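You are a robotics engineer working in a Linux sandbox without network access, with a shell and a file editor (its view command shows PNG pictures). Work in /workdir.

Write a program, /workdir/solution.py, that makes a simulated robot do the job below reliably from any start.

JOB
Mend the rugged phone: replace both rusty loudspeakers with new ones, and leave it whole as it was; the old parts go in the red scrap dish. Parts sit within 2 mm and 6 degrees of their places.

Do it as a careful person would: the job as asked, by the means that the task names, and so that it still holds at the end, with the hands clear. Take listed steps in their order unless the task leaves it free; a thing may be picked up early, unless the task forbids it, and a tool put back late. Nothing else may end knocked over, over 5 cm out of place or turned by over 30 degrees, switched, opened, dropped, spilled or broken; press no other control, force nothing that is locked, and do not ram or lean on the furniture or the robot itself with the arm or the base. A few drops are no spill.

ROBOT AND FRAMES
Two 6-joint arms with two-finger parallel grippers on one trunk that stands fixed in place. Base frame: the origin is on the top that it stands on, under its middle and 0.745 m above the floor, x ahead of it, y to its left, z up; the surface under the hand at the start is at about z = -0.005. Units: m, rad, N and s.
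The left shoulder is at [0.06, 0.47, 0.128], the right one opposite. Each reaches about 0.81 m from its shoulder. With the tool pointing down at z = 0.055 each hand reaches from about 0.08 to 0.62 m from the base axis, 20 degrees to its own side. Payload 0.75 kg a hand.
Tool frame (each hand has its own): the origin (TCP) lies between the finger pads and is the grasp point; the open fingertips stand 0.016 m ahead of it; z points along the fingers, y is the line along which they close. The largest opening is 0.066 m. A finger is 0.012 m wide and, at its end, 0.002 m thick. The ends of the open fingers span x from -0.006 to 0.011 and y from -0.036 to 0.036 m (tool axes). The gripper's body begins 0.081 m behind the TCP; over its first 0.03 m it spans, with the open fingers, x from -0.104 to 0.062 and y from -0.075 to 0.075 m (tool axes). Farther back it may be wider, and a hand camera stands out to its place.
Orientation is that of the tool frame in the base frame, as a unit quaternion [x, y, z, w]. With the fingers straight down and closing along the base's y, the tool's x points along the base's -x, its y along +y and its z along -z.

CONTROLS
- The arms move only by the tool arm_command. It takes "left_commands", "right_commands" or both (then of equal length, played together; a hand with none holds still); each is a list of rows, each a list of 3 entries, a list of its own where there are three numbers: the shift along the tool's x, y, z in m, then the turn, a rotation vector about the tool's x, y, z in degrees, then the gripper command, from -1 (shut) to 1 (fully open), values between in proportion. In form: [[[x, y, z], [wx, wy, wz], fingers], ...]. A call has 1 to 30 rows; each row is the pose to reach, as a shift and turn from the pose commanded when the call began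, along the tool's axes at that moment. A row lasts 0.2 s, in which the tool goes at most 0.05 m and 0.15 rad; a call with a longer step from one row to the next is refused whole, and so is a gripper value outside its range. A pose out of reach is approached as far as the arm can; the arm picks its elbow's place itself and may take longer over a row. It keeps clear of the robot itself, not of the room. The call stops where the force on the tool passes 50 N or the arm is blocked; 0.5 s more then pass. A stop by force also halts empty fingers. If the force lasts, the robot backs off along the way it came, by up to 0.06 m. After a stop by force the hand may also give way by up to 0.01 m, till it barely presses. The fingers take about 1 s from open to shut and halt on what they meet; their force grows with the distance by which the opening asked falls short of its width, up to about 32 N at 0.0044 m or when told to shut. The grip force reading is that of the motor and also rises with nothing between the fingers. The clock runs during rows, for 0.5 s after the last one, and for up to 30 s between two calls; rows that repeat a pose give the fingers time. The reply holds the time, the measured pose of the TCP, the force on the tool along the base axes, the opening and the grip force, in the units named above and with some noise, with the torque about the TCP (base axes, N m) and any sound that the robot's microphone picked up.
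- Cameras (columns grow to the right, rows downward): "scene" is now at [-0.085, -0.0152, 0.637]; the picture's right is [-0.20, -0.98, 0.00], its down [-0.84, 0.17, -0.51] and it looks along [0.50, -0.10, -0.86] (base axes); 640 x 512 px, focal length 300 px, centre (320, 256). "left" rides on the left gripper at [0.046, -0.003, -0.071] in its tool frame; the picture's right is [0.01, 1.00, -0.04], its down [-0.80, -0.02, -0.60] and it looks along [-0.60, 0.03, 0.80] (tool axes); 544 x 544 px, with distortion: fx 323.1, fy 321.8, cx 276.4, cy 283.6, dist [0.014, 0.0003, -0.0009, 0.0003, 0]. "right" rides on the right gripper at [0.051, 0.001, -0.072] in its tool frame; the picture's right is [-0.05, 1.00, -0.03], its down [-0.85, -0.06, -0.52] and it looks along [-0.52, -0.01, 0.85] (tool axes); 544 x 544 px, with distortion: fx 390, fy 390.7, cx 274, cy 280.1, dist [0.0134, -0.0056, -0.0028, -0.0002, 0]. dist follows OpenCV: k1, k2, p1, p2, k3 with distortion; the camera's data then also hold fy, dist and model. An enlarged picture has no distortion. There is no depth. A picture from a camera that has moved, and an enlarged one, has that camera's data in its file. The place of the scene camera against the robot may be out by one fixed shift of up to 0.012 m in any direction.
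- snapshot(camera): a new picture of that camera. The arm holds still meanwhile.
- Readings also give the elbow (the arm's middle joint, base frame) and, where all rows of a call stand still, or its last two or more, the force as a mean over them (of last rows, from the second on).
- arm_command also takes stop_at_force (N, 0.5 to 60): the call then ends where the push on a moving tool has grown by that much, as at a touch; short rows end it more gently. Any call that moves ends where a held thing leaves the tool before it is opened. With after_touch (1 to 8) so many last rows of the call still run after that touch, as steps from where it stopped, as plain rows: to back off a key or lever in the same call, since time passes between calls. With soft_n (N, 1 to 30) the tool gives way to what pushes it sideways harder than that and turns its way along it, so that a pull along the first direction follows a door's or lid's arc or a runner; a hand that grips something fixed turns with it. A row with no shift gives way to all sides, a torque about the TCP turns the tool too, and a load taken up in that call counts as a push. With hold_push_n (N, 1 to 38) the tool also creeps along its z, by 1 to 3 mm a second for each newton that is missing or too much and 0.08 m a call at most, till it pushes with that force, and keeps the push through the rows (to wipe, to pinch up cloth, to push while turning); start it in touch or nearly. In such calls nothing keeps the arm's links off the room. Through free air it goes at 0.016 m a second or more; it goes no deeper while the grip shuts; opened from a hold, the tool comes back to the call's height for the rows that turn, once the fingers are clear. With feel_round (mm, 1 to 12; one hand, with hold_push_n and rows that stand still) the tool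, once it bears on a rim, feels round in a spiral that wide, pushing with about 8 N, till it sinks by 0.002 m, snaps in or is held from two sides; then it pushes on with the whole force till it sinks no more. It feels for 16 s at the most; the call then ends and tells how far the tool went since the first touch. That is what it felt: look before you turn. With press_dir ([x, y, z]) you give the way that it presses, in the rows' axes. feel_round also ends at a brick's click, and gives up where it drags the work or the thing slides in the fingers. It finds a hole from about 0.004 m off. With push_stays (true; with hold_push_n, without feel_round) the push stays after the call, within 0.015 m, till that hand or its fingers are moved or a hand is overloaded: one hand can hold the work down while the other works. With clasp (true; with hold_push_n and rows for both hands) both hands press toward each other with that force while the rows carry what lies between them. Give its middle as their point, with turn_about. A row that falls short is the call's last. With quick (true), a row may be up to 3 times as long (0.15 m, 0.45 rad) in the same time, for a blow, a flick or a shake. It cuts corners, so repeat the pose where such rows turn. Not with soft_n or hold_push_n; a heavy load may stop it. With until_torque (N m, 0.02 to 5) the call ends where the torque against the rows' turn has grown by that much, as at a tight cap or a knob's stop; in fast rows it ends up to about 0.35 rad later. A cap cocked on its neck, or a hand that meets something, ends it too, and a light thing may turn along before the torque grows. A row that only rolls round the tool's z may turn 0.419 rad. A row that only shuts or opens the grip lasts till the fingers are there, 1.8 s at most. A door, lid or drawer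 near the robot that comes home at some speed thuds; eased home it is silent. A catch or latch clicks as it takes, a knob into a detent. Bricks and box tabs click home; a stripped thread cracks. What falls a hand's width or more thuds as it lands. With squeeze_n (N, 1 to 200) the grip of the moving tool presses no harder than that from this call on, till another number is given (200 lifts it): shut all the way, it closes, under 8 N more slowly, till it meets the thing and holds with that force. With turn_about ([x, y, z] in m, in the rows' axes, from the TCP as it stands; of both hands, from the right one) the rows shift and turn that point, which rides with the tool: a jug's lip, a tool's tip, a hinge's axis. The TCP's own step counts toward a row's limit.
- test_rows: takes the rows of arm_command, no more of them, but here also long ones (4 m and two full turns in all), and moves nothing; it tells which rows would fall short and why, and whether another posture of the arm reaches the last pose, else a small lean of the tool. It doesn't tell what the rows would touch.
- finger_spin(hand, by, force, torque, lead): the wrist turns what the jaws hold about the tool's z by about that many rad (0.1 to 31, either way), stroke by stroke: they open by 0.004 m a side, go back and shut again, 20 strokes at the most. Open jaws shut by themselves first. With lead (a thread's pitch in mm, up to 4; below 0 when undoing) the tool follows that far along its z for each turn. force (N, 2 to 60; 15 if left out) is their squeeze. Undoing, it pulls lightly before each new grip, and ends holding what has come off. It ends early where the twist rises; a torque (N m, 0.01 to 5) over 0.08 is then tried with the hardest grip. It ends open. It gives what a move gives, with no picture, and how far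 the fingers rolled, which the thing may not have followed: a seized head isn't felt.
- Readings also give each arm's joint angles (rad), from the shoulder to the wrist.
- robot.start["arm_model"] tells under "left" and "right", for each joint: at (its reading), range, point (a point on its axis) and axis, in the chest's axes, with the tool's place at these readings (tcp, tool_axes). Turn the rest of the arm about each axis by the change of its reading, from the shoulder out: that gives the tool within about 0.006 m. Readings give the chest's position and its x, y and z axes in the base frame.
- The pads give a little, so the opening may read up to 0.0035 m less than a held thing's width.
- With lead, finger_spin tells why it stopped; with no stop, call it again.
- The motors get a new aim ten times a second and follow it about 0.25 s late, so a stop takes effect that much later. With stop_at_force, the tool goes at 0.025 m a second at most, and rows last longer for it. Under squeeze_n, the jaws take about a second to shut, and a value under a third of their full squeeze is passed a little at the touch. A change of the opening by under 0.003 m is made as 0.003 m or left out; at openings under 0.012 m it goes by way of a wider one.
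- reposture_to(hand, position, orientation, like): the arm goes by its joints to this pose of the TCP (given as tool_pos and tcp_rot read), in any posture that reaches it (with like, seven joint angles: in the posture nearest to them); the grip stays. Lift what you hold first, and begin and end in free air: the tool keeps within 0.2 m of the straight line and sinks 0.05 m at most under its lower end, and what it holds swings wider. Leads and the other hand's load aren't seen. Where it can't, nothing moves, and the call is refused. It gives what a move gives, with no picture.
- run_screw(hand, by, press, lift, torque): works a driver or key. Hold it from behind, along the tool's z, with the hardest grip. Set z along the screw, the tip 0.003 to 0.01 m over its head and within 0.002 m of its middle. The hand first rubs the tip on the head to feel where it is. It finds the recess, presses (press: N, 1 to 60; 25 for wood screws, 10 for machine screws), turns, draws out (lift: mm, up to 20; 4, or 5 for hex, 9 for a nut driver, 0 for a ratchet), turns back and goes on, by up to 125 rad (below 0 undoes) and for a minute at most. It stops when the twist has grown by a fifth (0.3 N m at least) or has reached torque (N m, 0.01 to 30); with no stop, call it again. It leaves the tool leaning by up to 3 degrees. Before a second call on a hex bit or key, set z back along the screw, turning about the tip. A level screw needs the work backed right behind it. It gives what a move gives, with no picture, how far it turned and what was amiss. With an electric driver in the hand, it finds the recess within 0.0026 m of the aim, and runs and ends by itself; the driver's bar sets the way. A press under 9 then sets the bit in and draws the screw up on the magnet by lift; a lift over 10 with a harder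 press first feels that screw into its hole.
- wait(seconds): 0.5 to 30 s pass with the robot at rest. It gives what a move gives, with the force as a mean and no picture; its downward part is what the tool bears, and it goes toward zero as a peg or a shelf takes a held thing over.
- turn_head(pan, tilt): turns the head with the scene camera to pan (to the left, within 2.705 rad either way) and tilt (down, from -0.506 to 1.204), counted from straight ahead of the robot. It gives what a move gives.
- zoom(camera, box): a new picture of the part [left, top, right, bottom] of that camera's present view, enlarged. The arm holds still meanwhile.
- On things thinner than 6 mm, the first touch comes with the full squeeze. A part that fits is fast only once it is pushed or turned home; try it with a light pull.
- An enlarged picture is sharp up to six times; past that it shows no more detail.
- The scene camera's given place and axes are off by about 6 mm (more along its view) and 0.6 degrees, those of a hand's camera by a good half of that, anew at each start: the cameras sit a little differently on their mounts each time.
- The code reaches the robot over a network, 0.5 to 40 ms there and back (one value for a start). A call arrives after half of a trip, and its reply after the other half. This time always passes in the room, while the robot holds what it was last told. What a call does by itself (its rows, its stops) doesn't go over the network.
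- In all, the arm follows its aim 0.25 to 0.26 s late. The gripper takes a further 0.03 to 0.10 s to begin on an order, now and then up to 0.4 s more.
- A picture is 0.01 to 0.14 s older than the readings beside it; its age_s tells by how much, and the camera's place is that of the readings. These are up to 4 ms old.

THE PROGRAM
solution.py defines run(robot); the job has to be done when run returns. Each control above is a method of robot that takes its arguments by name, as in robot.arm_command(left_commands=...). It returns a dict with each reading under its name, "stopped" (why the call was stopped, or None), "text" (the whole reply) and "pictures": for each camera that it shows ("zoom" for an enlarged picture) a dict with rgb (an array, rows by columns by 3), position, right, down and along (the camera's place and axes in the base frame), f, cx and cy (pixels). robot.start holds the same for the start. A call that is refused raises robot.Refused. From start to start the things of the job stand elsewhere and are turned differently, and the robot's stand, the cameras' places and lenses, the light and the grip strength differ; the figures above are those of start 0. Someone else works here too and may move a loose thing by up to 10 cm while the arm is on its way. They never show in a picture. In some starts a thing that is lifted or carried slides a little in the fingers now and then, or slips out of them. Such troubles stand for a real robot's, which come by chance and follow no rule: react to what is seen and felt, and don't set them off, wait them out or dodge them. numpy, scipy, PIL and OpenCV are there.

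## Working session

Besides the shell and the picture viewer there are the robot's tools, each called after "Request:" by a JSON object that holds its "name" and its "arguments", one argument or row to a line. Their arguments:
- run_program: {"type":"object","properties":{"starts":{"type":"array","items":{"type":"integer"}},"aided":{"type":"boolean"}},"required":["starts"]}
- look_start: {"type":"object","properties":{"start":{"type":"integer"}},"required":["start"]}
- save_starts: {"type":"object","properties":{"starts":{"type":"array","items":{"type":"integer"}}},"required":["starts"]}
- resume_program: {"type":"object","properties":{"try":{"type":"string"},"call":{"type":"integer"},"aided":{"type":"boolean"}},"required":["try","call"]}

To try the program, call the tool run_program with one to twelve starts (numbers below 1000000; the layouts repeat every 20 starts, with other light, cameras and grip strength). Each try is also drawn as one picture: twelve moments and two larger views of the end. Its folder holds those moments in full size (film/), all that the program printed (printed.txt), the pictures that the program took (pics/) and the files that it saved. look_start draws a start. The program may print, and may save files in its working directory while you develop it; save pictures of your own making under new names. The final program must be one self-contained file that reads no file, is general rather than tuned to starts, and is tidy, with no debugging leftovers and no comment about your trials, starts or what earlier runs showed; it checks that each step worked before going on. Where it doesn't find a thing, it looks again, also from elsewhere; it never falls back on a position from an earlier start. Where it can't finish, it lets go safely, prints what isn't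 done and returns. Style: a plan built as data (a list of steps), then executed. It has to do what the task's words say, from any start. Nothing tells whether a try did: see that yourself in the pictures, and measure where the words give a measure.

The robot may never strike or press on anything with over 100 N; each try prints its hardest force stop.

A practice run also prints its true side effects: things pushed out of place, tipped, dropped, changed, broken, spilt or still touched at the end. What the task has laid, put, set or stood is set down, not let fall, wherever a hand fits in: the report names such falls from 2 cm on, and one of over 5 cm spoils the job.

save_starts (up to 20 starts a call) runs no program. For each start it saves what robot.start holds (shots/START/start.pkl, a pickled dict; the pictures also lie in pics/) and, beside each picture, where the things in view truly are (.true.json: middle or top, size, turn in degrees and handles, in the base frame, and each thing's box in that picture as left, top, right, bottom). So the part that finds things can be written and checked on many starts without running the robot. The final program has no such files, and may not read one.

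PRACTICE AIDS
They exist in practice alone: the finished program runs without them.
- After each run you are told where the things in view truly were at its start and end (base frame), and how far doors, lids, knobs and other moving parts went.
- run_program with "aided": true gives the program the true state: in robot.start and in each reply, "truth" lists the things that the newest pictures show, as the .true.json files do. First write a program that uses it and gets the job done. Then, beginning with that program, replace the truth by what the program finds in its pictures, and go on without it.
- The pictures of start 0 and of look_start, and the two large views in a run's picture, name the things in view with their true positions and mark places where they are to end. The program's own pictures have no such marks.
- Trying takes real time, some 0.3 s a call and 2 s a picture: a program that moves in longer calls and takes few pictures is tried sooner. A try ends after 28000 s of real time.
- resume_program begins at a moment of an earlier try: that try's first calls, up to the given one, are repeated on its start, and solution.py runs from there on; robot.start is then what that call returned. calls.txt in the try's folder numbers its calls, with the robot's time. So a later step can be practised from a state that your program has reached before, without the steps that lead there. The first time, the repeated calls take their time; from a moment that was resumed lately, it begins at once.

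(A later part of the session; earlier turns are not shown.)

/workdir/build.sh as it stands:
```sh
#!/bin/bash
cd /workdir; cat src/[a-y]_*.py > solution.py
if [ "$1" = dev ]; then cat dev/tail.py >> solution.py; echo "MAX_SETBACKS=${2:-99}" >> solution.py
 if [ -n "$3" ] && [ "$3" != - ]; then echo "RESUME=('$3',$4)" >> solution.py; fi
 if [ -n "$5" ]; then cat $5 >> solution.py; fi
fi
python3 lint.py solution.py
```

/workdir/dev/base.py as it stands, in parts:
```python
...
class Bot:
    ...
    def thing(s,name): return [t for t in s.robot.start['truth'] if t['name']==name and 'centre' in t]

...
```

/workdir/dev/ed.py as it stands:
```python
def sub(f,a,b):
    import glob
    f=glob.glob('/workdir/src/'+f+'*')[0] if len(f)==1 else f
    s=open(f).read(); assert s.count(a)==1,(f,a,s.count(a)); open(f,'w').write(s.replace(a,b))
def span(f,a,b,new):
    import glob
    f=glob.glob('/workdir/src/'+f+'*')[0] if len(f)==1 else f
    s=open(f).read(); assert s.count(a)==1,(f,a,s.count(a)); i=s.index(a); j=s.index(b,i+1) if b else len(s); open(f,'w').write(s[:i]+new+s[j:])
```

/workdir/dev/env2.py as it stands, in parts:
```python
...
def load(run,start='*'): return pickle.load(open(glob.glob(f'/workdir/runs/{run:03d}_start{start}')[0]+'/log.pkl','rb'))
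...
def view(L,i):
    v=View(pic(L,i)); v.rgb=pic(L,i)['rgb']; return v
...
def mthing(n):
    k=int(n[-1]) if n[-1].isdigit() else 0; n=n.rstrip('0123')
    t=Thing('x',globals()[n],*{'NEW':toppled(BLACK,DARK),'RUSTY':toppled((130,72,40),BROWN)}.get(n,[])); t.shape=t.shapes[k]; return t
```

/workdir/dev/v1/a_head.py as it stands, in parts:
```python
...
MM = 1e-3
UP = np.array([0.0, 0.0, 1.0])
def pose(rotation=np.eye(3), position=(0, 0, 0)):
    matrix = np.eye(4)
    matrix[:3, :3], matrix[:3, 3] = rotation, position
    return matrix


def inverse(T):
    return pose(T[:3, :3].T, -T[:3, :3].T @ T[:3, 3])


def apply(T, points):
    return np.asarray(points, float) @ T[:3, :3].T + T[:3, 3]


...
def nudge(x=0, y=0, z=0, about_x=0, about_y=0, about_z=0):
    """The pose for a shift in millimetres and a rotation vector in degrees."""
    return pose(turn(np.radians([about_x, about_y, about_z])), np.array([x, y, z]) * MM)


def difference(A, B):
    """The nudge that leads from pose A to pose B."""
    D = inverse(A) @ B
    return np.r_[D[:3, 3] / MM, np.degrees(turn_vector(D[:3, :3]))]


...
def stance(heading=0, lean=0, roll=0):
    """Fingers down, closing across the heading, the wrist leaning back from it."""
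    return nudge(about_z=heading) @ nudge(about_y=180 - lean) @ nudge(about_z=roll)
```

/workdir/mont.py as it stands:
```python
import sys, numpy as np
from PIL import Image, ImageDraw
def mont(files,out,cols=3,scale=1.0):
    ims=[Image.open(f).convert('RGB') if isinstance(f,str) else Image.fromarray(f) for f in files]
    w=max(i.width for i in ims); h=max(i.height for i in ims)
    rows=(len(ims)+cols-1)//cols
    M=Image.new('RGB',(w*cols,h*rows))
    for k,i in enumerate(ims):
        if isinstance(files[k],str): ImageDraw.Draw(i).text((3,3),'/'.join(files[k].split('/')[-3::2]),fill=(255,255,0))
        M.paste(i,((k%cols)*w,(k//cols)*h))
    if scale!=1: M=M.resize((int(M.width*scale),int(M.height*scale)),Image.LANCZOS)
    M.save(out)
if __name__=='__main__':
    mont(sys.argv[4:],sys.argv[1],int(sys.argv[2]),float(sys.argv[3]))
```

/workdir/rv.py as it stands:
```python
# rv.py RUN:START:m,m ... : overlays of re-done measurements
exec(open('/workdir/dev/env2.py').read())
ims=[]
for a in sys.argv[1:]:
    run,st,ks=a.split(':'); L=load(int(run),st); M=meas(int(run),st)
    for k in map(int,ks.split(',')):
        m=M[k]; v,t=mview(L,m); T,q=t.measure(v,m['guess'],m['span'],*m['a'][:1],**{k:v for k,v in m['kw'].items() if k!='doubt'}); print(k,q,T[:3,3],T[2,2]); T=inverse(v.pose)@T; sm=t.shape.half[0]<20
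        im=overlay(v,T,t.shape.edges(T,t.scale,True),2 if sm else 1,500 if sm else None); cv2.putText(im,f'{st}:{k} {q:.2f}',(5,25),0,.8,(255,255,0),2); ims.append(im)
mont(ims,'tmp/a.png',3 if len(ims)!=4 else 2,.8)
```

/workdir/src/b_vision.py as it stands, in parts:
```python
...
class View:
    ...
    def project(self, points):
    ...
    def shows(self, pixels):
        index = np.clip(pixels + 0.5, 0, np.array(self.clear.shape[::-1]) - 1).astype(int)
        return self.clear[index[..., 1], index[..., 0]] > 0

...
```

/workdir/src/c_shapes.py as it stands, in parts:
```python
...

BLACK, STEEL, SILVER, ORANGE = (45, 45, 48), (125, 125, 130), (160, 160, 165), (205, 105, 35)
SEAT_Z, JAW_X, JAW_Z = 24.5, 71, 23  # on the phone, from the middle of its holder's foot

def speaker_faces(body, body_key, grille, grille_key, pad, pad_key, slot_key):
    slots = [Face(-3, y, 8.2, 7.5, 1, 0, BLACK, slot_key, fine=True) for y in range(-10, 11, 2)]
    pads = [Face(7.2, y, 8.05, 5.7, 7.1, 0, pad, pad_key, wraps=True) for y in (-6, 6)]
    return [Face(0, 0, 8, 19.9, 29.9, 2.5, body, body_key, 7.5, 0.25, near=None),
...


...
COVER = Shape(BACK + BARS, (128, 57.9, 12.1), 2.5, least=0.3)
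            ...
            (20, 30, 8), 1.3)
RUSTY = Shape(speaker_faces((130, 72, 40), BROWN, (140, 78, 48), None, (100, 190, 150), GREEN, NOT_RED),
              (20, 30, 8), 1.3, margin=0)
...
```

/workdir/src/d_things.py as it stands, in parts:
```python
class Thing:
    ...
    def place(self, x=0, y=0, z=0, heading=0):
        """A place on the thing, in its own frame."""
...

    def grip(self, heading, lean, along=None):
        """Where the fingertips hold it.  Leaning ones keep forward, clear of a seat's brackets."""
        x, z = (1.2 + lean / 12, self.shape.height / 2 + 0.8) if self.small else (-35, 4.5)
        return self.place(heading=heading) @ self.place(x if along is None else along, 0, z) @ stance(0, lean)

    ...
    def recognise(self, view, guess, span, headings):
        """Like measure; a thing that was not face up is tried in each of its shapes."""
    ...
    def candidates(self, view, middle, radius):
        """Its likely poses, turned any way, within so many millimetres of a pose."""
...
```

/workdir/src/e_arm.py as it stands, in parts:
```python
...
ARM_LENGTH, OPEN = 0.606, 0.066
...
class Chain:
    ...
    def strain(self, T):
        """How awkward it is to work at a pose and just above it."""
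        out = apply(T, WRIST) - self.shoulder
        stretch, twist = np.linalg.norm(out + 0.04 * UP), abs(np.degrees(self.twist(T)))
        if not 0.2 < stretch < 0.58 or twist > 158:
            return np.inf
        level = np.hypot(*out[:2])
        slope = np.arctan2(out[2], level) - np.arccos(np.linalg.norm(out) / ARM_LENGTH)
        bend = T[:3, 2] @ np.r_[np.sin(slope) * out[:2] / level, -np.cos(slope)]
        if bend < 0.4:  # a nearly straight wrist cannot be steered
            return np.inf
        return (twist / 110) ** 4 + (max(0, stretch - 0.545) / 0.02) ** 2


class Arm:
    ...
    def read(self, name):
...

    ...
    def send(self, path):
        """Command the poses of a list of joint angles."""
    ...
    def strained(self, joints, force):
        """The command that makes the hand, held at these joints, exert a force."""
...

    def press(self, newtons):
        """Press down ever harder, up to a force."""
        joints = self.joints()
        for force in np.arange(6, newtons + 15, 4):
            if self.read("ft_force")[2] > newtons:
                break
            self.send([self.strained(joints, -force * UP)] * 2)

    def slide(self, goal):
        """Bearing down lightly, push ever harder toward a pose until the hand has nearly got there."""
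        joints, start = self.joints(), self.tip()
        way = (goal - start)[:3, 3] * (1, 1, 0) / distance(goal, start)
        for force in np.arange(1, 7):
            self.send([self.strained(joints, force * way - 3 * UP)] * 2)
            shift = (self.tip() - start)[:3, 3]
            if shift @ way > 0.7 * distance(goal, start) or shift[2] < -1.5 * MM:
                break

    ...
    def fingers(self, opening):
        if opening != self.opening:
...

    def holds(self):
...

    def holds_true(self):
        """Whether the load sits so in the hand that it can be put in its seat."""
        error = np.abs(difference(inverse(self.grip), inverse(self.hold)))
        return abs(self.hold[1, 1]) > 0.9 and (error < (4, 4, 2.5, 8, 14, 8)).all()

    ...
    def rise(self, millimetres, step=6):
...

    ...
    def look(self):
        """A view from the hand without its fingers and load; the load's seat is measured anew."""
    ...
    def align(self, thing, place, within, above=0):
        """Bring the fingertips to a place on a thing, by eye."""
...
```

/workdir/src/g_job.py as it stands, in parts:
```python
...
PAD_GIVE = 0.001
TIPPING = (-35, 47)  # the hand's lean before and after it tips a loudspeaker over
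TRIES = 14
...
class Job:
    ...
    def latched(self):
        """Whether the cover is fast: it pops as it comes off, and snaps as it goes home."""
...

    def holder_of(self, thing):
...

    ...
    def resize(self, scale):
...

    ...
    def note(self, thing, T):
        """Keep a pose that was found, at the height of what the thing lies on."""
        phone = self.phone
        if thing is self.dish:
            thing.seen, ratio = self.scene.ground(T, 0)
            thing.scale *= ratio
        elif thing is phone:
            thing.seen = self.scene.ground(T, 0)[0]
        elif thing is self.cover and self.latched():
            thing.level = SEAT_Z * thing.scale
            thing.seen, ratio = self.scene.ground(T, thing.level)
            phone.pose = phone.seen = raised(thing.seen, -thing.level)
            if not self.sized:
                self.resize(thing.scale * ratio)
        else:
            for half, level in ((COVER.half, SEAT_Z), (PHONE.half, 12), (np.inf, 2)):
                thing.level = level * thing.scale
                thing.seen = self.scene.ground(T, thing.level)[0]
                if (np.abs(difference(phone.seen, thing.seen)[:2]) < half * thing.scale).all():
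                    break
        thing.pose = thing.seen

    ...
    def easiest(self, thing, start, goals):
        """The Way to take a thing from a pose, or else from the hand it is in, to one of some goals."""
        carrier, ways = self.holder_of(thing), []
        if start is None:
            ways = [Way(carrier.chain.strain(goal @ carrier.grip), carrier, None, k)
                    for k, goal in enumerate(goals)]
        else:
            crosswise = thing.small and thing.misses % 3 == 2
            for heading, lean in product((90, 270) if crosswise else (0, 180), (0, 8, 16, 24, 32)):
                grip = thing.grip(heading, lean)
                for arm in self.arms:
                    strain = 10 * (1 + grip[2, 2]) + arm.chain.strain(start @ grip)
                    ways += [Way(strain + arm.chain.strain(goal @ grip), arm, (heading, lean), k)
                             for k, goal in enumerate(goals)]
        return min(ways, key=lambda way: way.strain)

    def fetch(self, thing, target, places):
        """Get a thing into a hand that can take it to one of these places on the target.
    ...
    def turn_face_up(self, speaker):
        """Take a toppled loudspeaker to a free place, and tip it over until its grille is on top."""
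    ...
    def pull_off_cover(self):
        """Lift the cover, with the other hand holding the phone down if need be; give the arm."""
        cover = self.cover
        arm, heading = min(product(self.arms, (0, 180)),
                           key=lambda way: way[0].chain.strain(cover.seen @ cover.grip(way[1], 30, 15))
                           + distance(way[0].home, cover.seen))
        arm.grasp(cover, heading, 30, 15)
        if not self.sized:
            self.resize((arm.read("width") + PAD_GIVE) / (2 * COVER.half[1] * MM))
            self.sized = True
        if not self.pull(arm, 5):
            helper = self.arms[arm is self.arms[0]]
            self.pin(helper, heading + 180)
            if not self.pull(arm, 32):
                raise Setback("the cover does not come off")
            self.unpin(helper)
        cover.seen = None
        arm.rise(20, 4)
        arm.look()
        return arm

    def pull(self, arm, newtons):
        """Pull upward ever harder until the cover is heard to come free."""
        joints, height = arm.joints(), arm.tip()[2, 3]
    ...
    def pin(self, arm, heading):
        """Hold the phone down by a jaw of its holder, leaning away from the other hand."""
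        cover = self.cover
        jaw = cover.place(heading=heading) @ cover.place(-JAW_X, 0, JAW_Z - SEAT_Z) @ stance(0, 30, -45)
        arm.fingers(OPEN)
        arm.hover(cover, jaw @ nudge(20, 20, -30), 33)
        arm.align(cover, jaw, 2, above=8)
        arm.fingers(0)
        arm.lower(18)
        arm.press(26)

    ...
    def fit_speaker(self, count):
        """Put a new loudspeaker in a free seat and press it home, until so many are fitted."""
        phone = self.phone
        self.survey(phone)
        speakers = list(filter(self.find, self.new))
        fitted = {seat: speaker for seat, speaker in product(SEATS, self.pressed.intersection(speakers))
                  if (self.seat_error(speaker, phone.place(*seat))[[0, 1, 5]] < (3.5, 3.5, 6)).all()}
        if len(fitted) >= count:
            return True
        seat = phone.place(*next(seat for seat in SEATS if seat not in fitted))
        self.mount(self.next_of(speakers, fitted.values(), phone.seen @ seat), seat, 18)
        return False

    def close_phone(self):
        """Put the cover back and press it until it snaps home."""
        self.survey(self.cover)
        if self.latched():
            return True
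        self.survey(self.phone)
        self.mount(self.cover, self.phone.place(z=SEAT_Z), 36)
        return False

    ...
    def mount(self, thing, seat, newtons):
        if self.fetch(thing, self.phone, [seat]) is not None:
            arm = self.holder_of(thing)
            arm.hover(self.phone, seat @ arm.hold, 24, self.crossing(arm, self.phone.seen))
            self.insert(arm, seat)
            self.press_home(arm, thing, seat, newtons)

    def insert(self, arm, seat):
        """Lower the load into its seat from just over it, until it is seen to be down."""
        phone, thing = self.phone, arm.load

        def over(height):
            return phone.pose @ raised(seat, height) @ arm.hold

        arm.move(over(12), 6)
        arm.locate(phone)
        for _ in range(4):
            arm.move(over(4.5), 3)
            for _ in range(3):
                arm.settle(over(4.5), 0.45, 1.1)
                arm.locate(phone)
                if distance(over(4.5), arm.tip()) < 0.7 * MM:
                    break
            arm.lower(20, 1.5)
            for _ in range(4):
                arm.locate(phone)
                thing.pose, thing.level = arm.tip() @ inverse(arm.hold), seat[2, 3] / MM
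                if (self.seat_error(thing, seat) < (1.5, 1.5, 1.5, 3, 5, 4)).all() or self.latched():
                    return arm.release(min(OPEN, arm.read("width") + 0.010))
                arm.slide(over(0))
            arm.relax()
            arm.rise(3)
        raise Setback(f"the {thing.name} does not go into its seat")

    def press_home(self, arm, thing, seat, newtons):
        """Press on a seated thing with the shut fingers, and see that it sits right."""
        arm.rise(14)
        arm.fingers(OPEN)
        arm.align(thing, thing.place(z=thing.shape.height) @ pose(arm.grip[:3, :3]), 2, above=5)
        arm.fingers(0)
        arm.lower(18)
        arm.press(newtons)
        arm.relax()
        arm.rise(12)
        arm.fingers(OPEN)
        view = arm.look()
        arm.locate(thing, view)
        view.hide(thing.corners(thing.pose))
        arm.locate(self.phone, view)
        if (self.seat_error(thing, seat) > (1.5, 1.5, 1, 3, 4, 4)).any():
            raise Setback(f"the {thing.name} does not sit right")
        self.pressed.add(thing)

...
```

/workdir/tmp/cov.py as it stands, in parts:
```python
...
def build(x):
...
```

```bash
cd /workdir && python3 - <<'E'
exec(open('dev/ed.py').read())
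sub('c','''BLACK, STEEL, SILVER, ORANGE = (45, 45, 48), (125, 125, 130), (160, 160, 165), (205, 105, 35)
''','''BLACK, STEEL, SILVER = (45, 45, 48), (125, 125, 130), (160, 160, 165)
ORANGE, RUST = (205, 105, 35), (130, 72, 40)
''')
sub('c','speaker_faces((130, 72, 40),','speaker_faces(RUST,')
sub('g','''        if self.fetch(thing, self.phone, [seat]) is not None:
''','''        """Bring a thing one stage nearer to being fast in its seat."""
        if thing.shape.plain and not self.holder_of(thing):
            self.turn_face_up(thing)
        elif self.fetch(thing, self.phone, [seat]) is not None:
''')
sub('e','''        return abs(self.hold[1, 1]) > 0.9 and (error < (4, 4, 2.5, 8, 14, 8)).all()''','''        return (not self.load.shape.plain and abs(self.hold[1, 1]) > 0.9
                and (error < (4, 4, 2.5, 8, 14, 8)).all())''')
sub('e','difference(inverse(self.grip), inverse(self.hold))','difference(self.grip, self.hold)')
E
./build.sh dev 8; python3 - <<'E'
exec(open('/workdir/dev/env2.py').read())
# the upside-down rusty speaker of run 32 start 3
L=load(32,3); t=mthing('RUSTY'); t.scale=.943
for i in range(135,147):
    v=view(L,i); c=apply(inverse(v.pose),[.209,-.076,.007]); 
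    if not v.shows(v.project(c)): continue
    t0=time.time()
    for g in t.candidates(v,nudge(170,-110),130):
        k=t.shapes.index(t.shape); T,q=t.recognise(v,g,35,range(-30,31,6)); print(i,k,'->',t.shapes.index(t.shape),round(q,2),T[:3,3]*1e3,T[2,2].round(2))
    print(time.time()-t0)
E
```

```text
136 1 -> 1 1.0 [211.65 -84.95  -7.93] 0.99
136 2 -> 1 1.0 [210.23 -84.71  -4.96] 0.99
136 3 -> 1 1.0 [209.55 -84.47  -3.6 ] 0.99
136 3 -> 3 1.0 [199.9  -88.15  -6.21] 0.79
5.448278188705444
```

Request:
{"name": "run_program", "arguments": {
  "starts": [1,3,4,5],
  "aided": true
}}

```text
start 1: the program ran to its end; ended at 541 s after 576 calls; force stops 0; side effects: none; picture: runs/034_start1/film.png
truly, at the start (base frame, m): clamped rugged phone middle [0.352, 0.022, 0.02], turned -104.0 degrees; new loudspeaker middle [0.355, -0.095, 0.016], turned 85.0 degrees; new loudspeaker middle [0.278, -0.096, 0.016], turned 94.0 degrees; phone back cover middle [0.352, 0.022, 0.035], turned -104.0 degrees; red scrap dish top [0.288, -0.189, 0.008], turned -52.0 degrees; phone job board middle [0.322, 0.05, 0.005], turned -90.0 degrees; red scrap dish middle [0.288, -0.189, 0.012], turned -52.0 degrees; rugged phone leaflet middle [0.579, 0.036, 0.124], turned -87.0 degrees
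truly, at the end (base frame, m): clamped rugged phone middle [0.353, 0.023, 0.02], turned -104.0 degrees; rugged phone battery middle [0.356, 0.035, 0.032], turned -104.0 degrees; new loudspeaker middle [0.364, 0.067, 0.033], turned -104.0 degrees; new loudspeaker middle [0.348, 0.003, 0.033], turned 76.0 degrees; phone back cover middle [0.353, 0.023, 0.035], turned -104.0 degrees; rusty loudspeaker middle [0.275, -0.196, 0.012], turned -142.0 degrees; rusty loudspeaker middle [0.3, -0.175, 0.012], turned 39.0 degrees; red scrap dish top [0.289, -0.189, 0.008], turned -52.0 degrees; red scrap dish middle [0.289, -0.189, 0.012], turned -52.0 degrees; wrapped phone middle [0.367, -0.651, 0.006], turned -22.0 degrees; lead box middle [0.114, -0.659, 0.008], turned 37.0 degrees; teal mailer left inner wall middle [0.154, -0.734, -0.001], turned to 0.0 degrees (shut 90.0, open 0.0); phone job board middle [0.322, 0.05, 0.005], turned -90.0 degrees; teal mailer left wall top middle [0.155, -0.765, -0.001], turned to 0.0 degrees (shut 90.0, open 0.0); teal mailer left back ear middle [0.238, -0.803, -0.001], turned to 0.0 degrees (shut 90.0, open 0.0); teal mailer left outer wall middle [0.155, -0.796, -0.001], turned to -0.0 degrees (shut 90.0, open 0.0)
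truly, parts that move: teal mailer left inner wall turns from 90 (shut) to 0 (open) degrees: 0 at the start, 0 to 0 on the way, 0 at the end; teal mailer left wall top turns from 90 (shut) to 0 (open) degrees: 0 at the start, 0 to 0 on the way, 0 at the end; teal mailer left back ear turns from 90 (shut) to 0 (open) degrees: 0 at the start, 0 to 0 on the way, 0 at the end; teal mailer left outer wall turns from 90 (shut) to 0 (open) degrees: -0 at the start, -0 to -0 on the way, -0 at the end; teal mailer left lid wing turns from 90 (shut) to 0 (open) degrees: 0 at the start, 0 to 0 on the way, 0 at the end
Setback: the cover does not come off.
The phone is mended.

start 3: the program ran to its end; ended at 399 s after 422 calls; force stops 0; side effects: none; picture: runs/034_start3/film.png
truly, at the start (base frame, m): clamped rugged phone middle [0.259, 0.112, 0.018], turned -71.0 degrees; new loudspeaker middle [0.288, -0.026, 0.013], turned -81.0 degrees; new loudspeaker middle [0.221, -0.043, 0.013], turned -72.0 degrees; phone back cover middle [0.259, 0.112, 0.032], turned -71.0 degrees; red scrap dish top [0.269, -0.135, 0.007], turned -124.0 degrees; red scrap dish middle [0.269, -0.135, 0.011], turned -124.0 degrees; phone job board middle [0.228, 0.093, 0.003], turned -76.0 degrees; rugged phone leaflet middle [0.492, 0.094, 0.121], turned -82.0 degrees
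truly, at the end (base frame, m): clamped rugged phone middle [0.259, 0.111, 0.018], turned -71.0 degrees; rugged phone battery middle [0.255, 0.123, 0.03], turned -71.0 degrees; new loudspeaker middle [0.265, 0.092, 0.03], turned 109.0 degrees; phone back cover middle [0.259, 0.111, 0.032], turned -71.0 degrees; rusty loudspeaker middle [0.285, -0.145, 0.011], turned 145.0 degrees; rusty loudspeaker middle [0.253, -0.126, 0.011], turned 146.0 degrees; red scrap dish top [0.269, -0.135, 0.007], turned -124.0 degrees; lead box middle [0.211, -0.607, 0.041], turned -76.0 degrees; wrapped phone middle [0.32, -0.647, 0.006], turned 55.0 degrees; red scrap dish middle [0.269, -0.135, 0.011], turned -124.0 degrees; teal mailer left inner wall middle [0.179, -0.696, -0.002], turned to 0.0 degrees (shut 90.0, open 0.0); phone job board middle [0.228, 0.093, 0.003], turned -76.0 degrees; teal mailer left lid wing middle [0.358, -0.749, -0.002], turned to 0.0 degrees (shut 90.0, open 0.0); rugged phone leaflet middle [0.492, 0.094, 0.121], turned -82.0 degrees
truly, parts that move: teal mailer left inner wall turns from 90 (shut) to 0 (open) degrees: 0 at the start, 0 to 0 on the way, 0 at the end; teal mailer left back ear turns from 90 (shut) to 0 (open) degrees: 0 at the start, 0 to 0 on the way, 0 at the end; teal mailer left lid wing turns from 90 (shut) to 0 (open) degrees: 0 at the start, 0 to 0 on the way, 0 at the end; teal mailer left wall top turns from 90 (shut) to 0 (open) degrees: 0 at the start, 0 to 0 on the way, 0 at the end; teal mailer left outer wall turns from 90 (shut) to 0 (open) degrees: -0 at the start, -0 to -0 on the way, -0 at the end
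The phone is mended.

start 4: the program ran to its end; ended at 379 s after 413 calls; force stops 0; side effects: none; picture: runs/034_start4/film.png
truly, at the start (base frame, m): clamped rugged phone middle [0.305, 0.106, 0.023], turned -105.0 degrees; new loudspeaker middle [0.282, -0.094, 0.018], turned -102.0 degrees; new loudspeaker middle [0.204, -0.08, 0.018], turned 94.0 degrees; phone back cover middle [0.305, 0.106, 0.039], turned -105.0 degrees; red scrap dish top [0.282, -0.206, 0.01], turned 88.0 degrees; red scrap dish middle [0.282, -0.206, 0.014], turned 88.0 degrees; phone job board middle [0.268, 0.052, 0.006], turned -97.0 degrees; rugged phone leaflet middle [0.519, 0.045, 0.125], turned -98.0 degrees
truly, at the end (base frame, m): clamped rugged phone middle [0.305, 0.106, 0.023], turned -105.0 degrees; phone back cover middle [0.305, 0.106, 0.039], turned -106.0 degrees; rusty loudspeaker middle [0.282, -0.222, 0.014], turned -92.0 degrees; rusty loudspeaker middle [0.282, -0.192, 0.014], turned 88.0 degrees; red scrap dish top [0.282, -0.206, 0.01], turned 88.0 degrees; red scrap dish middle [0.282, -0.206, 0.014], turned 88.0 degrees; lead box middle [0.084, -0.623, 0.009], turned 51.0 degrees; wrapped phone middle [0.174, -0.693, 0.007], turned -10.0 degrees; phone job board middle [0.268, 0.052, 0.006], turned -97.0 degrees; teal mailer left inner wall middle [0.002, -0.703, 0.0], turned to 0.0 degrees (shut 90.0, open 0.0); teal mailer left lid wing middle [0.161, -0.803, 0.0], turned to 0.0 degrees (shut 90.0, open 0.0); teal mailer left wall top middle [-0.002, -0.733, 0.0], turned to 0.0 degrees (shut 90.0, open 0.0); teal mailer left back ear middle [0.076, -0.782, 0.0], turned to 0.0 degrees (shut 90.0, open 0.0); rugged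 phone leaflet middle [0.519, 0.045, 0.125], turned -98.0 degrees
truly, parts that move: teal mailer left inner wall turns from 90 (shut) to 0 (open) degrees: 0 at the start, 0 to 0 on the way, 0 at the end; teal mailer left lid wing turns from 90 (shut) to 0 (open) degrees: 0 at the start, 0 to 0 on the way, 0 at the end; teal mailer left wall top turns from 90 (shut) to 0 (open) degrees: 0 at the start, 0 to 0 on the way, 0 at the end; teal mailer left back ear turns from 90 (shut) to 0 (open) degrees: 0 at the start, 0 to 0 on the way, 0 at the end
The phone is mended.

start 5: the program ran to its end; ended at 648 s after 754 calls; force stops 0; side effects: none; picture: runs/034_start5/film.png
truly, at the start (base frame, m): clamped rugged phone middle [0.344, 0.058, 0.018], turned -109.0 degrees; new loudspeaker middle [0.275, -0.153, 0.012], turned -111.0 degrees; new loudspeaker middle [0.207, -0.133, 0.012], turned -102.0 degrees; phone back cover middle [0.344, 0.058, 0.033], turned -109.0 degrees; red scrap dish top [0.181, -0.2, 0.005], turned -100.0 degrees; rugged phone leaflet middle [0.479, -0.221, 0.122], turned -105.0 degrees; phone job board middle [0.284, -0.015, 0.002], turned -106.0 degrees; red scrap dish middle [0.181, -0.2, 0.01], turned -100.0 degrees
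truly, at the end (base frame, m): clamped rugged phone middle [0.345, 0.06, 0.018], turned -109.0 degrees; rugged phone battery middle [0.349, 0.072, 0.031], turned -109.0 degrees; new loudspeaker middle [0.338, 0.039, 0.031], turned 71.0 degrees; phone back cover middle [0.345, 0.06, 0.033], turned -109.0 degrees; rusty loudspeaker middle [0.177, -0.218, 0.01], turned -100.0 degrees; rusty loudspeaker middle [0.185, -0.185, 0.01], turned 80.0 degrees; red scrap dish top [0.181, -0.2, 0.005], turned -100.0 degrees; red scrap dish middle [0.181, -0.2, 0.01], turned -100.0 degrees; rugged phone leaflet middle [0.479, -0.221, 0.122], turned -105.0 degrees; phone job board middle [0.285, -0.015, 0.002], turned -106.0 degrees; wrapped phone middle [0.069, -0.793, 0.004], turned -17.0 degrees
Setback: the cover does not go into its seat.
Setback: the cover does not go into its seat.
The phone is mended.
```

```bash
cd /workdir
./tr 34 5 close_phone | grep -v -E "m[0-9]+ (right|left) COVER|settle" | cut -c1-110 | head -70; ./tr 34 1 | awk '$1<160' | grep -E "pull|lower|press|grasp|!!|SETB" | cut -c1-250
```

```text
410 == close_phone
412 m120 scene COVER 1.0 [-0.5 0.2 -0.7 0.4 -0.2 0 ]
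414 m121 scene PHONE 0.87 [2.5 -5.3 8.5 -0.3 -0.3 0 ]
414 - pick_up right cover 180 8
428 grasp w 0.0578 of 58.8 hold [0.6 0.3 0.5 -0.4 0 0 ] head 180 lean 8 q [ 0.8 -0.2 2.6 -0.2 0.7 1.3]
434 m129 right PHONE 0.94 [8.3 0.1 6.1 0.7 0 2.7]
434 - insert right 
436 m131 right PHONE 0.72 [-0.6 -0.1 -0.5 0 0 0 ]
440 m133 right PHONE 0.75 [-0.4 0.3 -0.2 0.1 -0.2 -0.1]
445 lower 49.0/1 48.9/1 47.8/4 47.8/6 47.7/10
446 m135 right PHONE 0.93 [-0.1 -0.2 -0.2 0 0 0 ]
446 seat_error [-0.2 0 1.7 -0.1 0.5 0 ]
447 slide 47.9/-1
448 m137 right PHONE 0.94 [-0.1 0 0 -0.1 0 0 ]
448 seat_error [0.8 -0.4 1.8 0 0.3 0.2]
449 slide 47.9/2
450 m139 right PHONE 0.94 [0 0 0 0 -0.1 0 ]
450 seat_error [-0.2 -0.2 1.9 0 0.6 0.3]
451 slide 47.9/1
452 m141 right PHONE 0.94 [0.1 -0.1 0 -0.1 0.2 0.1]
452 seat_error [0.6 -0.1 1.8 -0.1 0.3 0.5]
453 slide 48.0/2
460 m143 right PHONE 0.93 [0.2 0.4 0.1 0 0 0 ]
465 lower 48.8/0 48.5/2 48.4/2 48.4/4 48.3/6
466 m145 right PHONE 0.94 [-0.2 -0.4 0.3 0.1 0.1 0.1]
466 seat_error [-0.3 -0.3 1.9 -0.4 0.2 -0.1]
467 slide 48.3/-0
468 m147 right PHONE 0.94 [-0.3 0.2 0 -0.1 0 -0.1]
468 seat_error [0.5 0.1 2. -0.4 0.5 0.1]
469 slide 47.8/2
470 m149 right PHONE 0.94 [0.3 -0.1 -0.2 0 0 0 ]
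470 seat_error [-0.2 -0.4 1.8 -0.2 0.5 0.1]
471 slide 47.8/5
472 m151 right PHONE 0.94 [0 -0.1 -0.1 0 -0.1 0 ]
472 seat_error [-0.1 0 1.9 -0.4 0.6 0.2]
473 slide 47.9/-1
481 m153 right PHONE 0.93 [-0.1 0 0.2 -0.1 -0.1 -0.1]
484 lower 48.9/2 48.2/3 48.0/6
485 m155 right PHONE 0.94 [0 0 0 0.1 0 0 ]
485 seat_error [-0.3 -0.3 1.7 0.2 0.4 0 ]
486 slide 47.9/5
487 m157 right PHONE 0.94 [-0.3 -0.1 0.1 -0.1 0.2 0 ]
487 seat_error [0 0 1.6 0 0.4 0.3]
488 slide 47.9/4
489 m159 right PHONE 0.94 [0.3 0.3 -0.1 0.1 -0.1 -0.1]
489 seat_error [0.1 -0.4 1.7 0.1 0.5 0.3]
491 slide 47.9/8 47.9/8
492 m161 right PHONE 0.94 [-0.4 -0.4 0.1 0 0.1 0.1]
492 seat_error [0.3 0.1 1.8 -0.1 0.7 0.4]
494 slide 47.9/9 48.0/4
502 m163 right PHONE 0.93 [0.4 0.2 0.1 0.1 -0.1 0 ]
505 lower 49.0/2 48.4/3 47.9/8
506 m165 right PHONE 0.94 [-0.1 0 -0.2 -0.1 -0.1 -0.1]
506 seat_error [-0.1 0 1.7 0.2 0.6 0.1]
507 slide 48.0/2
508 m167 right PHONE 0.94 [-0.1 0 0.1 0 0.1 0 ]
508 seat_error [0.7 -0.3 1.7 0.2 0.4 0.1]
509 slide 48.0/4
510 m169 right PHONE 0.94 [0 0 0.2 0.1 0 0.1]
510 seat_error [-0.1 0 1.6 0.1 0.5 0.2]
511 slide 47.9/1
512 m171 right PHONE 0.94 [0.2 0.1 -0.3 -0.1 0 -0.1]
512 seat_error [0.7 -0.4 1.7 0.1 0.4 0.3]
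513 slide 47.9/4
515 SETBACK the cover does not go into its seat
517 == close_phone
522 m172 scene PHONE 0.87 [-4.7 -5.2 8.7 -0.3 -0.3 -2.5]
525 m174 right PHONE 0.95 [8.6 0.2 0.2 0.1 -0.3 2.7]
525 - insert right 
527 m176 right PHONE 0.72 [-0.9 -0.2 -0.7 -0.1 0 0 ]
28 grasp w 0.0562 of 57.6 hold [0.5 0.1 0.5 0.1 -0.3 0 ] head 180 lean 30 q [ 1. 0.6 1.4 0.3 0.7 -0.5]
32 pull False 51.0/-8 51.0/-8 51.0/-8 51.0/0
44 lower 60.7/2 60.3/4 59.8/6 59.7/8
51 press 59.6/10 59.6/13 59.5/17 59.4/21 59.3/22 59.3/25 59.2/33
68 pull False 50.8/-5 50.9/-4 50.9/-3 50.8/-6 50.9/-7 50.9/-10 50.9/-11 50.9/-12 50.9/-14 50.9/-15 51.0/-14 51.1/-16 51.2/-12 51.2/-16 51.3/-18 51.3/-20 51.1/-1
68 SETBACK the cover does not come off
94 grasp w 0.0551 of 57.2 hold [-0.1 0.3 0 0.6 -0.1 -0.3] head 180 lean 30 q [1. 0.6 1.4 0.3 0.7 -0.5]
98 pull False 52.4/-4 52.5/-6 52.5/-8 52.4/1
111 lower 60.4/1 60.2/4 60.1/7
118 press 59.9/8 59.8/12 59.7/16 59.6/18 59.5/21 59.3/25 51.7/30
123 !! ['heard: pop'] 
123 pull True 52.3/-3 52.2/-4 52.3/-6 52.3/-8 62.0/-6
144 lower 37.3/3 35.7/3 33.7/2 31.8/3 30.0/3 27.5/3 26.1/2 24.3/2 21.6/2 20.3/5 19.4/8 17.0/8 16.6/16
```

```bash
cd /workdir && ./tr 34 5 close_phone | grep -v -E "m[0-9]+ (right|left) COVER|settle" | cut -c1-110 | tail -14; for s in 1 3 4 5; do echo "-- $s"; ./tr 34 $s | sed '/close_phone/,$d' | grep -E "insert|seat_err|slide" | cut -c1-80 | tr '\n' ';'; echo; done; python3 - <<'E'
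exec(open('dev/ed.py').read())
sub('d','else (-35, 4.5)','else (-35, 4.5 + lean / 12)')
sub('g','''        if not self.sized:
            self.resize((arm.read("width") + PAD_GIVE) / (2 * COVER.half[1] * MM))
            self.sized = True
        if not self.pull(arm, 5):''','''        if not self.pull(arm, 5):''')
sub('g','''        arm.rise(20, 4)
        arm.look()
''','''        arm.rise(20, 4)
        if arm.holds():
            self.resize((arm.read("width") + PAD_GIVE) / (2 * COVER.half[1] * MM))
            self.sized = True
        arm.look()
''')
sub('g','arm.press(26)','arm.press(20)')
sub('g','''< (1.5, 1.5, 1.5, 3, 5, 4)).all() or''','''< seated).all() or''')
sub('g','''        phone, thing = self.phone, arm.load

        def over''','''        phone, thing = self.phone, arm.load
        seated = (1.5, 1.5, 1.4, 3, 5, 4) if thing.small else (0.9, 0.9, 2.3, 2, 2, 0.8)

        def over''')
E
./build.sh dev 8
```

```text
707 seat_error [0.5 0 2. -0.3 0.3 0.2]
708 slide 48.2/4
713 m259 right PHONE 0.97 [0 0.3 -0.2 0 -0.1 0 ]
716 lower 48.4/4 48.3/3 48.1/8
717 m261 right PHONE 0.94 [-0.1 -0.3 0.4 0.1 0.2 0 ]
717 seat_error [-0.2 -0.1 1.5 -0.1 0.3 0 ]
719 - press_home right cover 36
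734 lower 61.7/0 62.1/-1 60.7/1 58.4/0 56.3/2 58.1/-1 58.7/2 56.2/6
743 !! ['heard: snap'] 
746 press 56.4/1 56.4/2 56.6/3 56.4/10 56.3/15 56.3/15 56.3/18 56.3/21 55.3/29 55.3/33 55.4/27 55.5/30
750 m264 right PHONE 1.0 [1.1 1.3 1.2 0 0.4 0.1]
750 seat_error [-0.2 -0.1 -0.1 0.2 -0.1 -0.1]
750 == close_phone
754 m265 scene COVER 1.0 [-4.5 -6. 6.1 -0.3 -0.4 -2.7]
-- 1
356 - insert left ;373 seat_error [0.5 -0.1 -0.1 -0.2 -1. -0.4];392 seat_error [-0.2 -0.2 0 -0.2 -0.7 -0.2];398 seat_error [-0.8 -0.7 0 0 0 0.1];398 seat_error [67.9 0.7 0 0 0 -179.9];402 seat_error [-0.9 -0.5 0 0 0 0 ];402 seat_error [68.1 0.5 0 0 0 180 ];420 - insert right ;431 seat_error [0.4 0.2 0 -0.1 -0.5 0.1];450 seat_error [0 0.3 0 0.1 -0.9 0 ];456 seat_error [-0.6 -0.6 0 0 0 0 ];456 seat_error [67.2 -0.5 0 0 0 -179.8];456 seat_error [67.8 0.6 0 0 0 -180 ];456 seat_error [-0.1 0.5 0 0 0 0.2];
-- 3
203 - insert left ;223 seat_error [0.5 -0.6 1.6 -0.3 0.1 0.4];224 slide 49.5/2;225 seat_error [0 0.1 0.6 -0.4 0.2 0.4];245 seat_error [-0.2 0.4 -0.4 1. 0.1 0.3];251 seat_error [-0.4 0.2 0 0 0 -0.1];251 seat_error [64.5 -0.2 0 0 0 179.9];255 seat_error [-0.4 0.3 0 0 0 0 ];255 seat_error [64.5 -0.3 0 0 0 -180 ];295 seat_error [-0.3 0.5 0 0 0 -0.1];295 seat_error [64.5 -0.5 0 0 0 179.9];318 - insert left ;327 seat_error [0 0.3 0.2 0.9 -0.4 -0.1];347 seat_error [0 0.6 0.3 1.6 0.1 -0.4];353 seat_error [-0.4 0.3 0 0 0 0 ];353 seat_error [64.4 -0.2 0 0 0 180 ];353 seat_error [64.5 -0.3 0 0 0 180 ];353 seat_error [-0.2 0.2 0 0 0 0 ];
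-- 4
196 - insert left ;217 seat_error [1.5 1. 2.4 0.2 -1.7 -0.2];218 slide 51.7/2;219 seat_error [0.1 0.1 1.2 0.3 -0.6 -0.2];239 seat_error [0.3 -0.1 0.2 -0.2 0.2 -0.1];245 seat_error [-0.5 -0.3 0 0 0 0.4];245 seat_error [73.8 0.3 0 0 0 -179.6];249 seat_error [-0.1 -0.4 0 0 0 0.3];249 seat_error [73.4 0.4 0 0 0 -179.7];273 - insert left ;320 seat_error [-0.9 0.2 2.5 0.4 0.1 0.2];321 slide 51.6/1;322 seat_error [0.5 -0.1 1. 0.4 0.1 0.3];343 seat_error [0.1 0.3 0.2 0.2 -0.1 0.2];350 seat_error [-0.2 -0.5 0 0 0 0.4];350 seat_error [73.8 -0.8 0 0 0 -179.6];350 seat_error [73.5 0.5 0 0 0 -179.6];350 seat_error [-0.5 0.8 0 0 0 0.4];
-- 5
256 - insert left ;269 seat_error [0.7 -0.5 1.7 0 -0.1 0 ];270 slide 50.9/4;271 seat_error [0 -0.2 -0.1 -0.2 -0.2 0.2];291 seat_error [0.3 -0.4 -0.1 -0.3 -1. -0.2];297 seat_error [-0.5 -0.4 0 0 0 0.3];297 seat_error [69.6 0.4 0 0 0 -179.7];301 seat_error [-0.5 -0.1 0 0 0 0.2];301 seat_error [69.6 0.1 0 0 0 -179.8];341 seat_error [-0.5 -0.3 0 0 0 0.3];341 seat_error [69.6 0.3 0 0 0 -179.7];365 - insert left ;384 seat_error [-0.2 -0.3 0 -0.1 0.8 0 ];403 seat_error [0.3 0.3 -0.1 0.2 1. -0.1];410 seat_error [68.8 -0.1 0 0 0 -179.9];410 seat_error [-0.7 -0.3 0 0 0 0.2];410 seat_error [0.2 0.1 0 0 0 0.1];410 seat_error [69.7 0.3 0 0 0 -179.8];
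```

```bash
cd /workdir && cat dev/joints.py | head -30; python3 - <<'E'
exec(open('/workdir/dev/env2.py').read())
np.set_printoptions(precision=3)
L=load(34,5)
for i in range(716,748):
    c,kw,r=L[i]
    if c=='arm_command':
        row=kw['right_commands'][-1]
        print(i,np.array(r['right_joint angles'])[[0,1,3,4,5,6]],(np.array(r['right_tool_pos'])*1e3).round(1),r['right_ft_force'],(np.array(row[0])*1e3).round(1),np.round(row[1],1),r['text'].split('\n')[0][:60] if i==728 else '')
E
```

```text
exec(open('/workdir/dev/env2.py').read())
def series(L,side,S=None):
    link=type('l',(),{})(); link.readings=S or L[0][2]; a=Arm(link,side); out=[]; q0=a.joints(); c0=q0
    for i,l in enumerate(L):
        if l[0]=='arm_command' and side+'_commands' in l[1]:
            R=l[1][side+'_commands']; link.readings=l[2]; q=a.joints()
            aims=[a.aim@inverse(TIP)@nudge(*np.array(r[0])*1e3,*r[1])@TIP for r in R]; a.aim=aims[-1]
            c=a.chain.solve(a.aim,q); cp=a.chain.solve(aims[-3],q) if len(R)>2 else c0
            out.append((i,q,c,q-q0,c-cp,np.array(l[2][side+'_ft_force']),len(R),a.chain.forward(q)[0])); q0=q; c0=c
    return out,a
716 [ 1.049  0.84   0.853  0.019  1.429 -0.239] [338.6  21.4  48.1] [2.2, 3.4, 8.4] [-0.   0.   1.5] [ 0. -0. -0.] 
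718 [ 1.049  0.84   0.852  0.019  1.433 -0.239] [338.3  20.9  48.4] [1.3, 1.1, -0.3] [ -2.6  -0.6 -10.9] [ 0.3 -1.3  0. ] 
719 [ 1.049  0.84   0.846  0.019  1.44  -0.239] [338.4  21.   49.6] [-3.7, -6.3, -0.2] [0. 0. 0.] [0. 0. 0.] 
720 [ 1.049  0.843  0.794  0.019  1.492 -0.239] [339.  22.  64.] [-1.2, 0.3, -2.9] [ -2.2  -0.  -25.6] [ 0.2 -0.9  0.1] 
721 [ 1.059  0.976  0.522  0.024  1.555 -0.222] [349.1  54.5  69.7] [-5.9, -9.5, -1.1] [-33.7   4.7  11.5] [ 0.2 -3.  -0.2] 
722 [ 1.059  0.972  0.555  0.024  1.531 -0.225] [348.5  53.8  62.3] [-1.7, -2.9, 0.1] [ 4.  -2.6  7.6] [-0.4  0.9 -0.1] 
723 [ 1.059  0.988  0.548  0.026  1.531 -0.225] [348.5  54.   55.4] [-6.3, -10.6, -0.4] [-1.1 -0.3  6. ] [-0.1  0.2  0.2] 
724 [ 1.061  0.99   0.527  0.023  1.543 -0.223] [348.7  55.1  60.2] [-0.6, -1.7, -1.0] [ -4.6   2.7 -18.8] [ 0.8 -1.7 -0.3] 
726 [ 1.061  0.99   0.527  0.023  1.545 -0.223] [348.3  55.2  60.7] [-0.3, -1.5, -2.4] [0. 0. 0.] [0. 0. 0.] 
727 [ 1.061  0.984  0.532  0.023  1.543 -0.223] [347.9  54.9  61.7] [5.6, 11.3, 0.4] [ 1.5 -2.7 -3.5] [-0.1 -0.2  0.1] 
728 [ 1.061  0.974  0.552  0.024  1.525 -0.223] [348.2  55.6  62.1] [6.4, 13.8, -0.7] [ 0.1 -0.   2. ] [-0.  0.  0.] t: 622.1
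729 [ 1.061  0.974  0.557  0.024  1.52  -0.223] [348.   55.5  60.7] [7.5, 11.7, 0.8] [ 0.2 -0.1  2. ] [-0.  0.  0.] 
730 [ 1.061  0.972  0.567  0.024  1.511 -0.223] [348.   55.6  58.4] [6.7, 12.2, 0.4] [0.2 0.  2. ] [-0.  0.  0.] 
731 [ 1.061  0.97   0.576  0.026  1.501 -0.223] [348.4  56.2  56.3] [6.6, 12.4, 1.5] [0.5 0.1 3.7] [-0.1  0.2  0. ] 
732 [ 1.061  0.965  0.579  0.026  1.506 -0.223] [347.6  54.7  58.1] [-3.8, -6.3, -1.0] [0.7 0.  4.3] [-0.1  0.2  0.1] 
733 [ 1.061  0.965  0.583  0.026  1.496 -0.223] [348.3  56.5  58.7] [1.4, 2.5, 1.6] [0.7 0.1 4.2] [-0.1  0.2 -0. ] 
734 [ 1.061  0.963  0.593  0.026  1.482 -0.223] [348.7  57.1  56.2] [2.5, 5.5, 6.4] [0.6 0.  4.1] [-0.   0.2 -0. ] 
735 [ 1.061  0.962  0.593  0.028  1.485 -0.223] [348.4  56.5  56.4] [4.6, 9.7, 1.2] [-0.7  0.7 -9.2] [-0.1 -0.7 -0.1] 
736 [ 1.061  0.956  0.604  0.028  1.484 -0.223] [347.8  55.4  56.4] [0.3, 0.0, 2.0] [2.9 0.5 7. ] [-0.2  0.9  0. ] 
737 [ 1.061  0.96   0.597  0.028  1.497 -0.223] [346.8  53.9  56.6] [-3.4, -4.7, 2.6] [2.8 0.5 6.9] [-0.2  1.   0. ] 
738 [ 1.061  0.955  0.607  0.028  1.489 -0.223] [346.9  54.   56.4] [1.4, 3.3, 10.0] [2.8 0.5 7. ] [-0.2  0.9  0.1] 
739 [ 1.061  0.953  0.613  0.028  1.484 -0.223] [346.9  54.   56.3] [4.1, 5.7, 15.0] [2.8 0.5 7. ] [-0.2  0.9  0. ] 
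740 [ 1.061  0.949  0.618  0.028  1.482 -0.223] [346.7  53.7  56.3] [-1.5, -2.6, 14.6] [2.8 0.4 6.9] [-0.2  0.9  0.1] 
741 [ 1.061  0.955  0.609  0.028  1.491 -0.223] [346.7  53.7  56.3] [-1.9, -3.3, 18.5] [2.7 0.4 6.9] [-0.2  1.  -0. ] 
742 [ 1.061  0.955  0.609  0.028  1.489 -0.223] [346.7  53.7  56.3] [-2.8, -4.7, 20.8] [2.7 0.4 7. ] [-0.2  0.9  0. ] 
743 [ 1.059  0.949  0.621  0.028  1.478 -0.223] [346.9  53.5  55.3] [5.7, 11.0, 28.7] [2.7 0.3 6.9] [-0.2  0.9  0.1] 
744 [ 1.059  0.948  0.627  0.028  1.475 -0.225] [346.9  53.4  55.3] [6.3, 12.5, 33.2] [2.7 0.4 6.9] [-0.2  0.9  0. ] 
745 [ 1.059  0.949  0.62   0.03   1.48  -0.225] [347.   53.5  55.4] [-3.9, -7.0, 26.7] [2.6 0.4 7. ] [-0.2  1.   0. ] 
746 [ 1.059  0.951  0.62   0.028  1.48  -0.225] [347.   53.4  55.5] [-4.4, -6.2, 30.0] [2.6 0.3 6.9] [-0.2  0.9  0.1] 
747 [ 1.059  0.941  0.63   0.028  1.48  -0.225] [346.5  52.1  58. ] [1.9, 2.5, -0.9] [-21.2  -2.8 -82.3] [  2.2 -10.4  -0.1] 
```

```bash
cd /workdir && python3 - <<'E'
exec(open('dev/ed.py').read())
sub('e','''        return (twist / 110) ** 4 + (max(0, stretch - 0.545) / 0.02) ** 2''','''        return (twist / 110) ** 4 + (max(0, stretch - 0.545) / 0.02) ** 2 + 5 * (1 + T[2, 2])''')
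span('e','    def press(','    def slide(','''    def press(self, newtons, until=lambda: False):
        """Press down ever harder, up to a force or until something has happened."""
        joints = self.joints()
        for force in np.arange(6, newtons + 20, 4):
            if self.read("ft_force")[2] > newtons or until():
                break
            self.send([self.strained(joints, -force * UP)] * 2)

''')
sub('g','strain = 10 * (1 + grip[2, 2]) + arm.chain.strain(start @ grip)','strain = arm.chain.strain(start @ grip)')
sub('g','(0, 180), (0, 8, 16, 24, 32)):','(0, 180), LEANS):')
sub('g','TIPPING = (','LEANS = (0, 8, 16, 24, 32)\nTIPPING = (')
sub('g','''        arm.rise(14)
        arm.fingers(OPEN)
        arm.align(thing, thing.place(z=thing.shape.height) @ pose(arm.grip[:3, :3]), 2, above=5)
''','''        heading = 0 if arm.grip[0, 0] < 0 else 180
        tops = [thing.place(z=thing.shape.height) @ stance(heading, lean) for lean in LEANS]
        arm.rise(16)
        arm.fingers(OPEN)
        arm.align(thing, min(tops, key=lambda top: arm.chain.strain(thing.pose @ top)), 2.5, above=6)
''')
sub('g','arm.press(newtons)','arm.press(newtons, until=self.latched)')
sub('g','seat, 18)','seat, 14)')
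sub('g','SEAT_Z), 36)','SEAT_Z), 40)')
E
./build.sh dev 8
```

```text
(no output)
```

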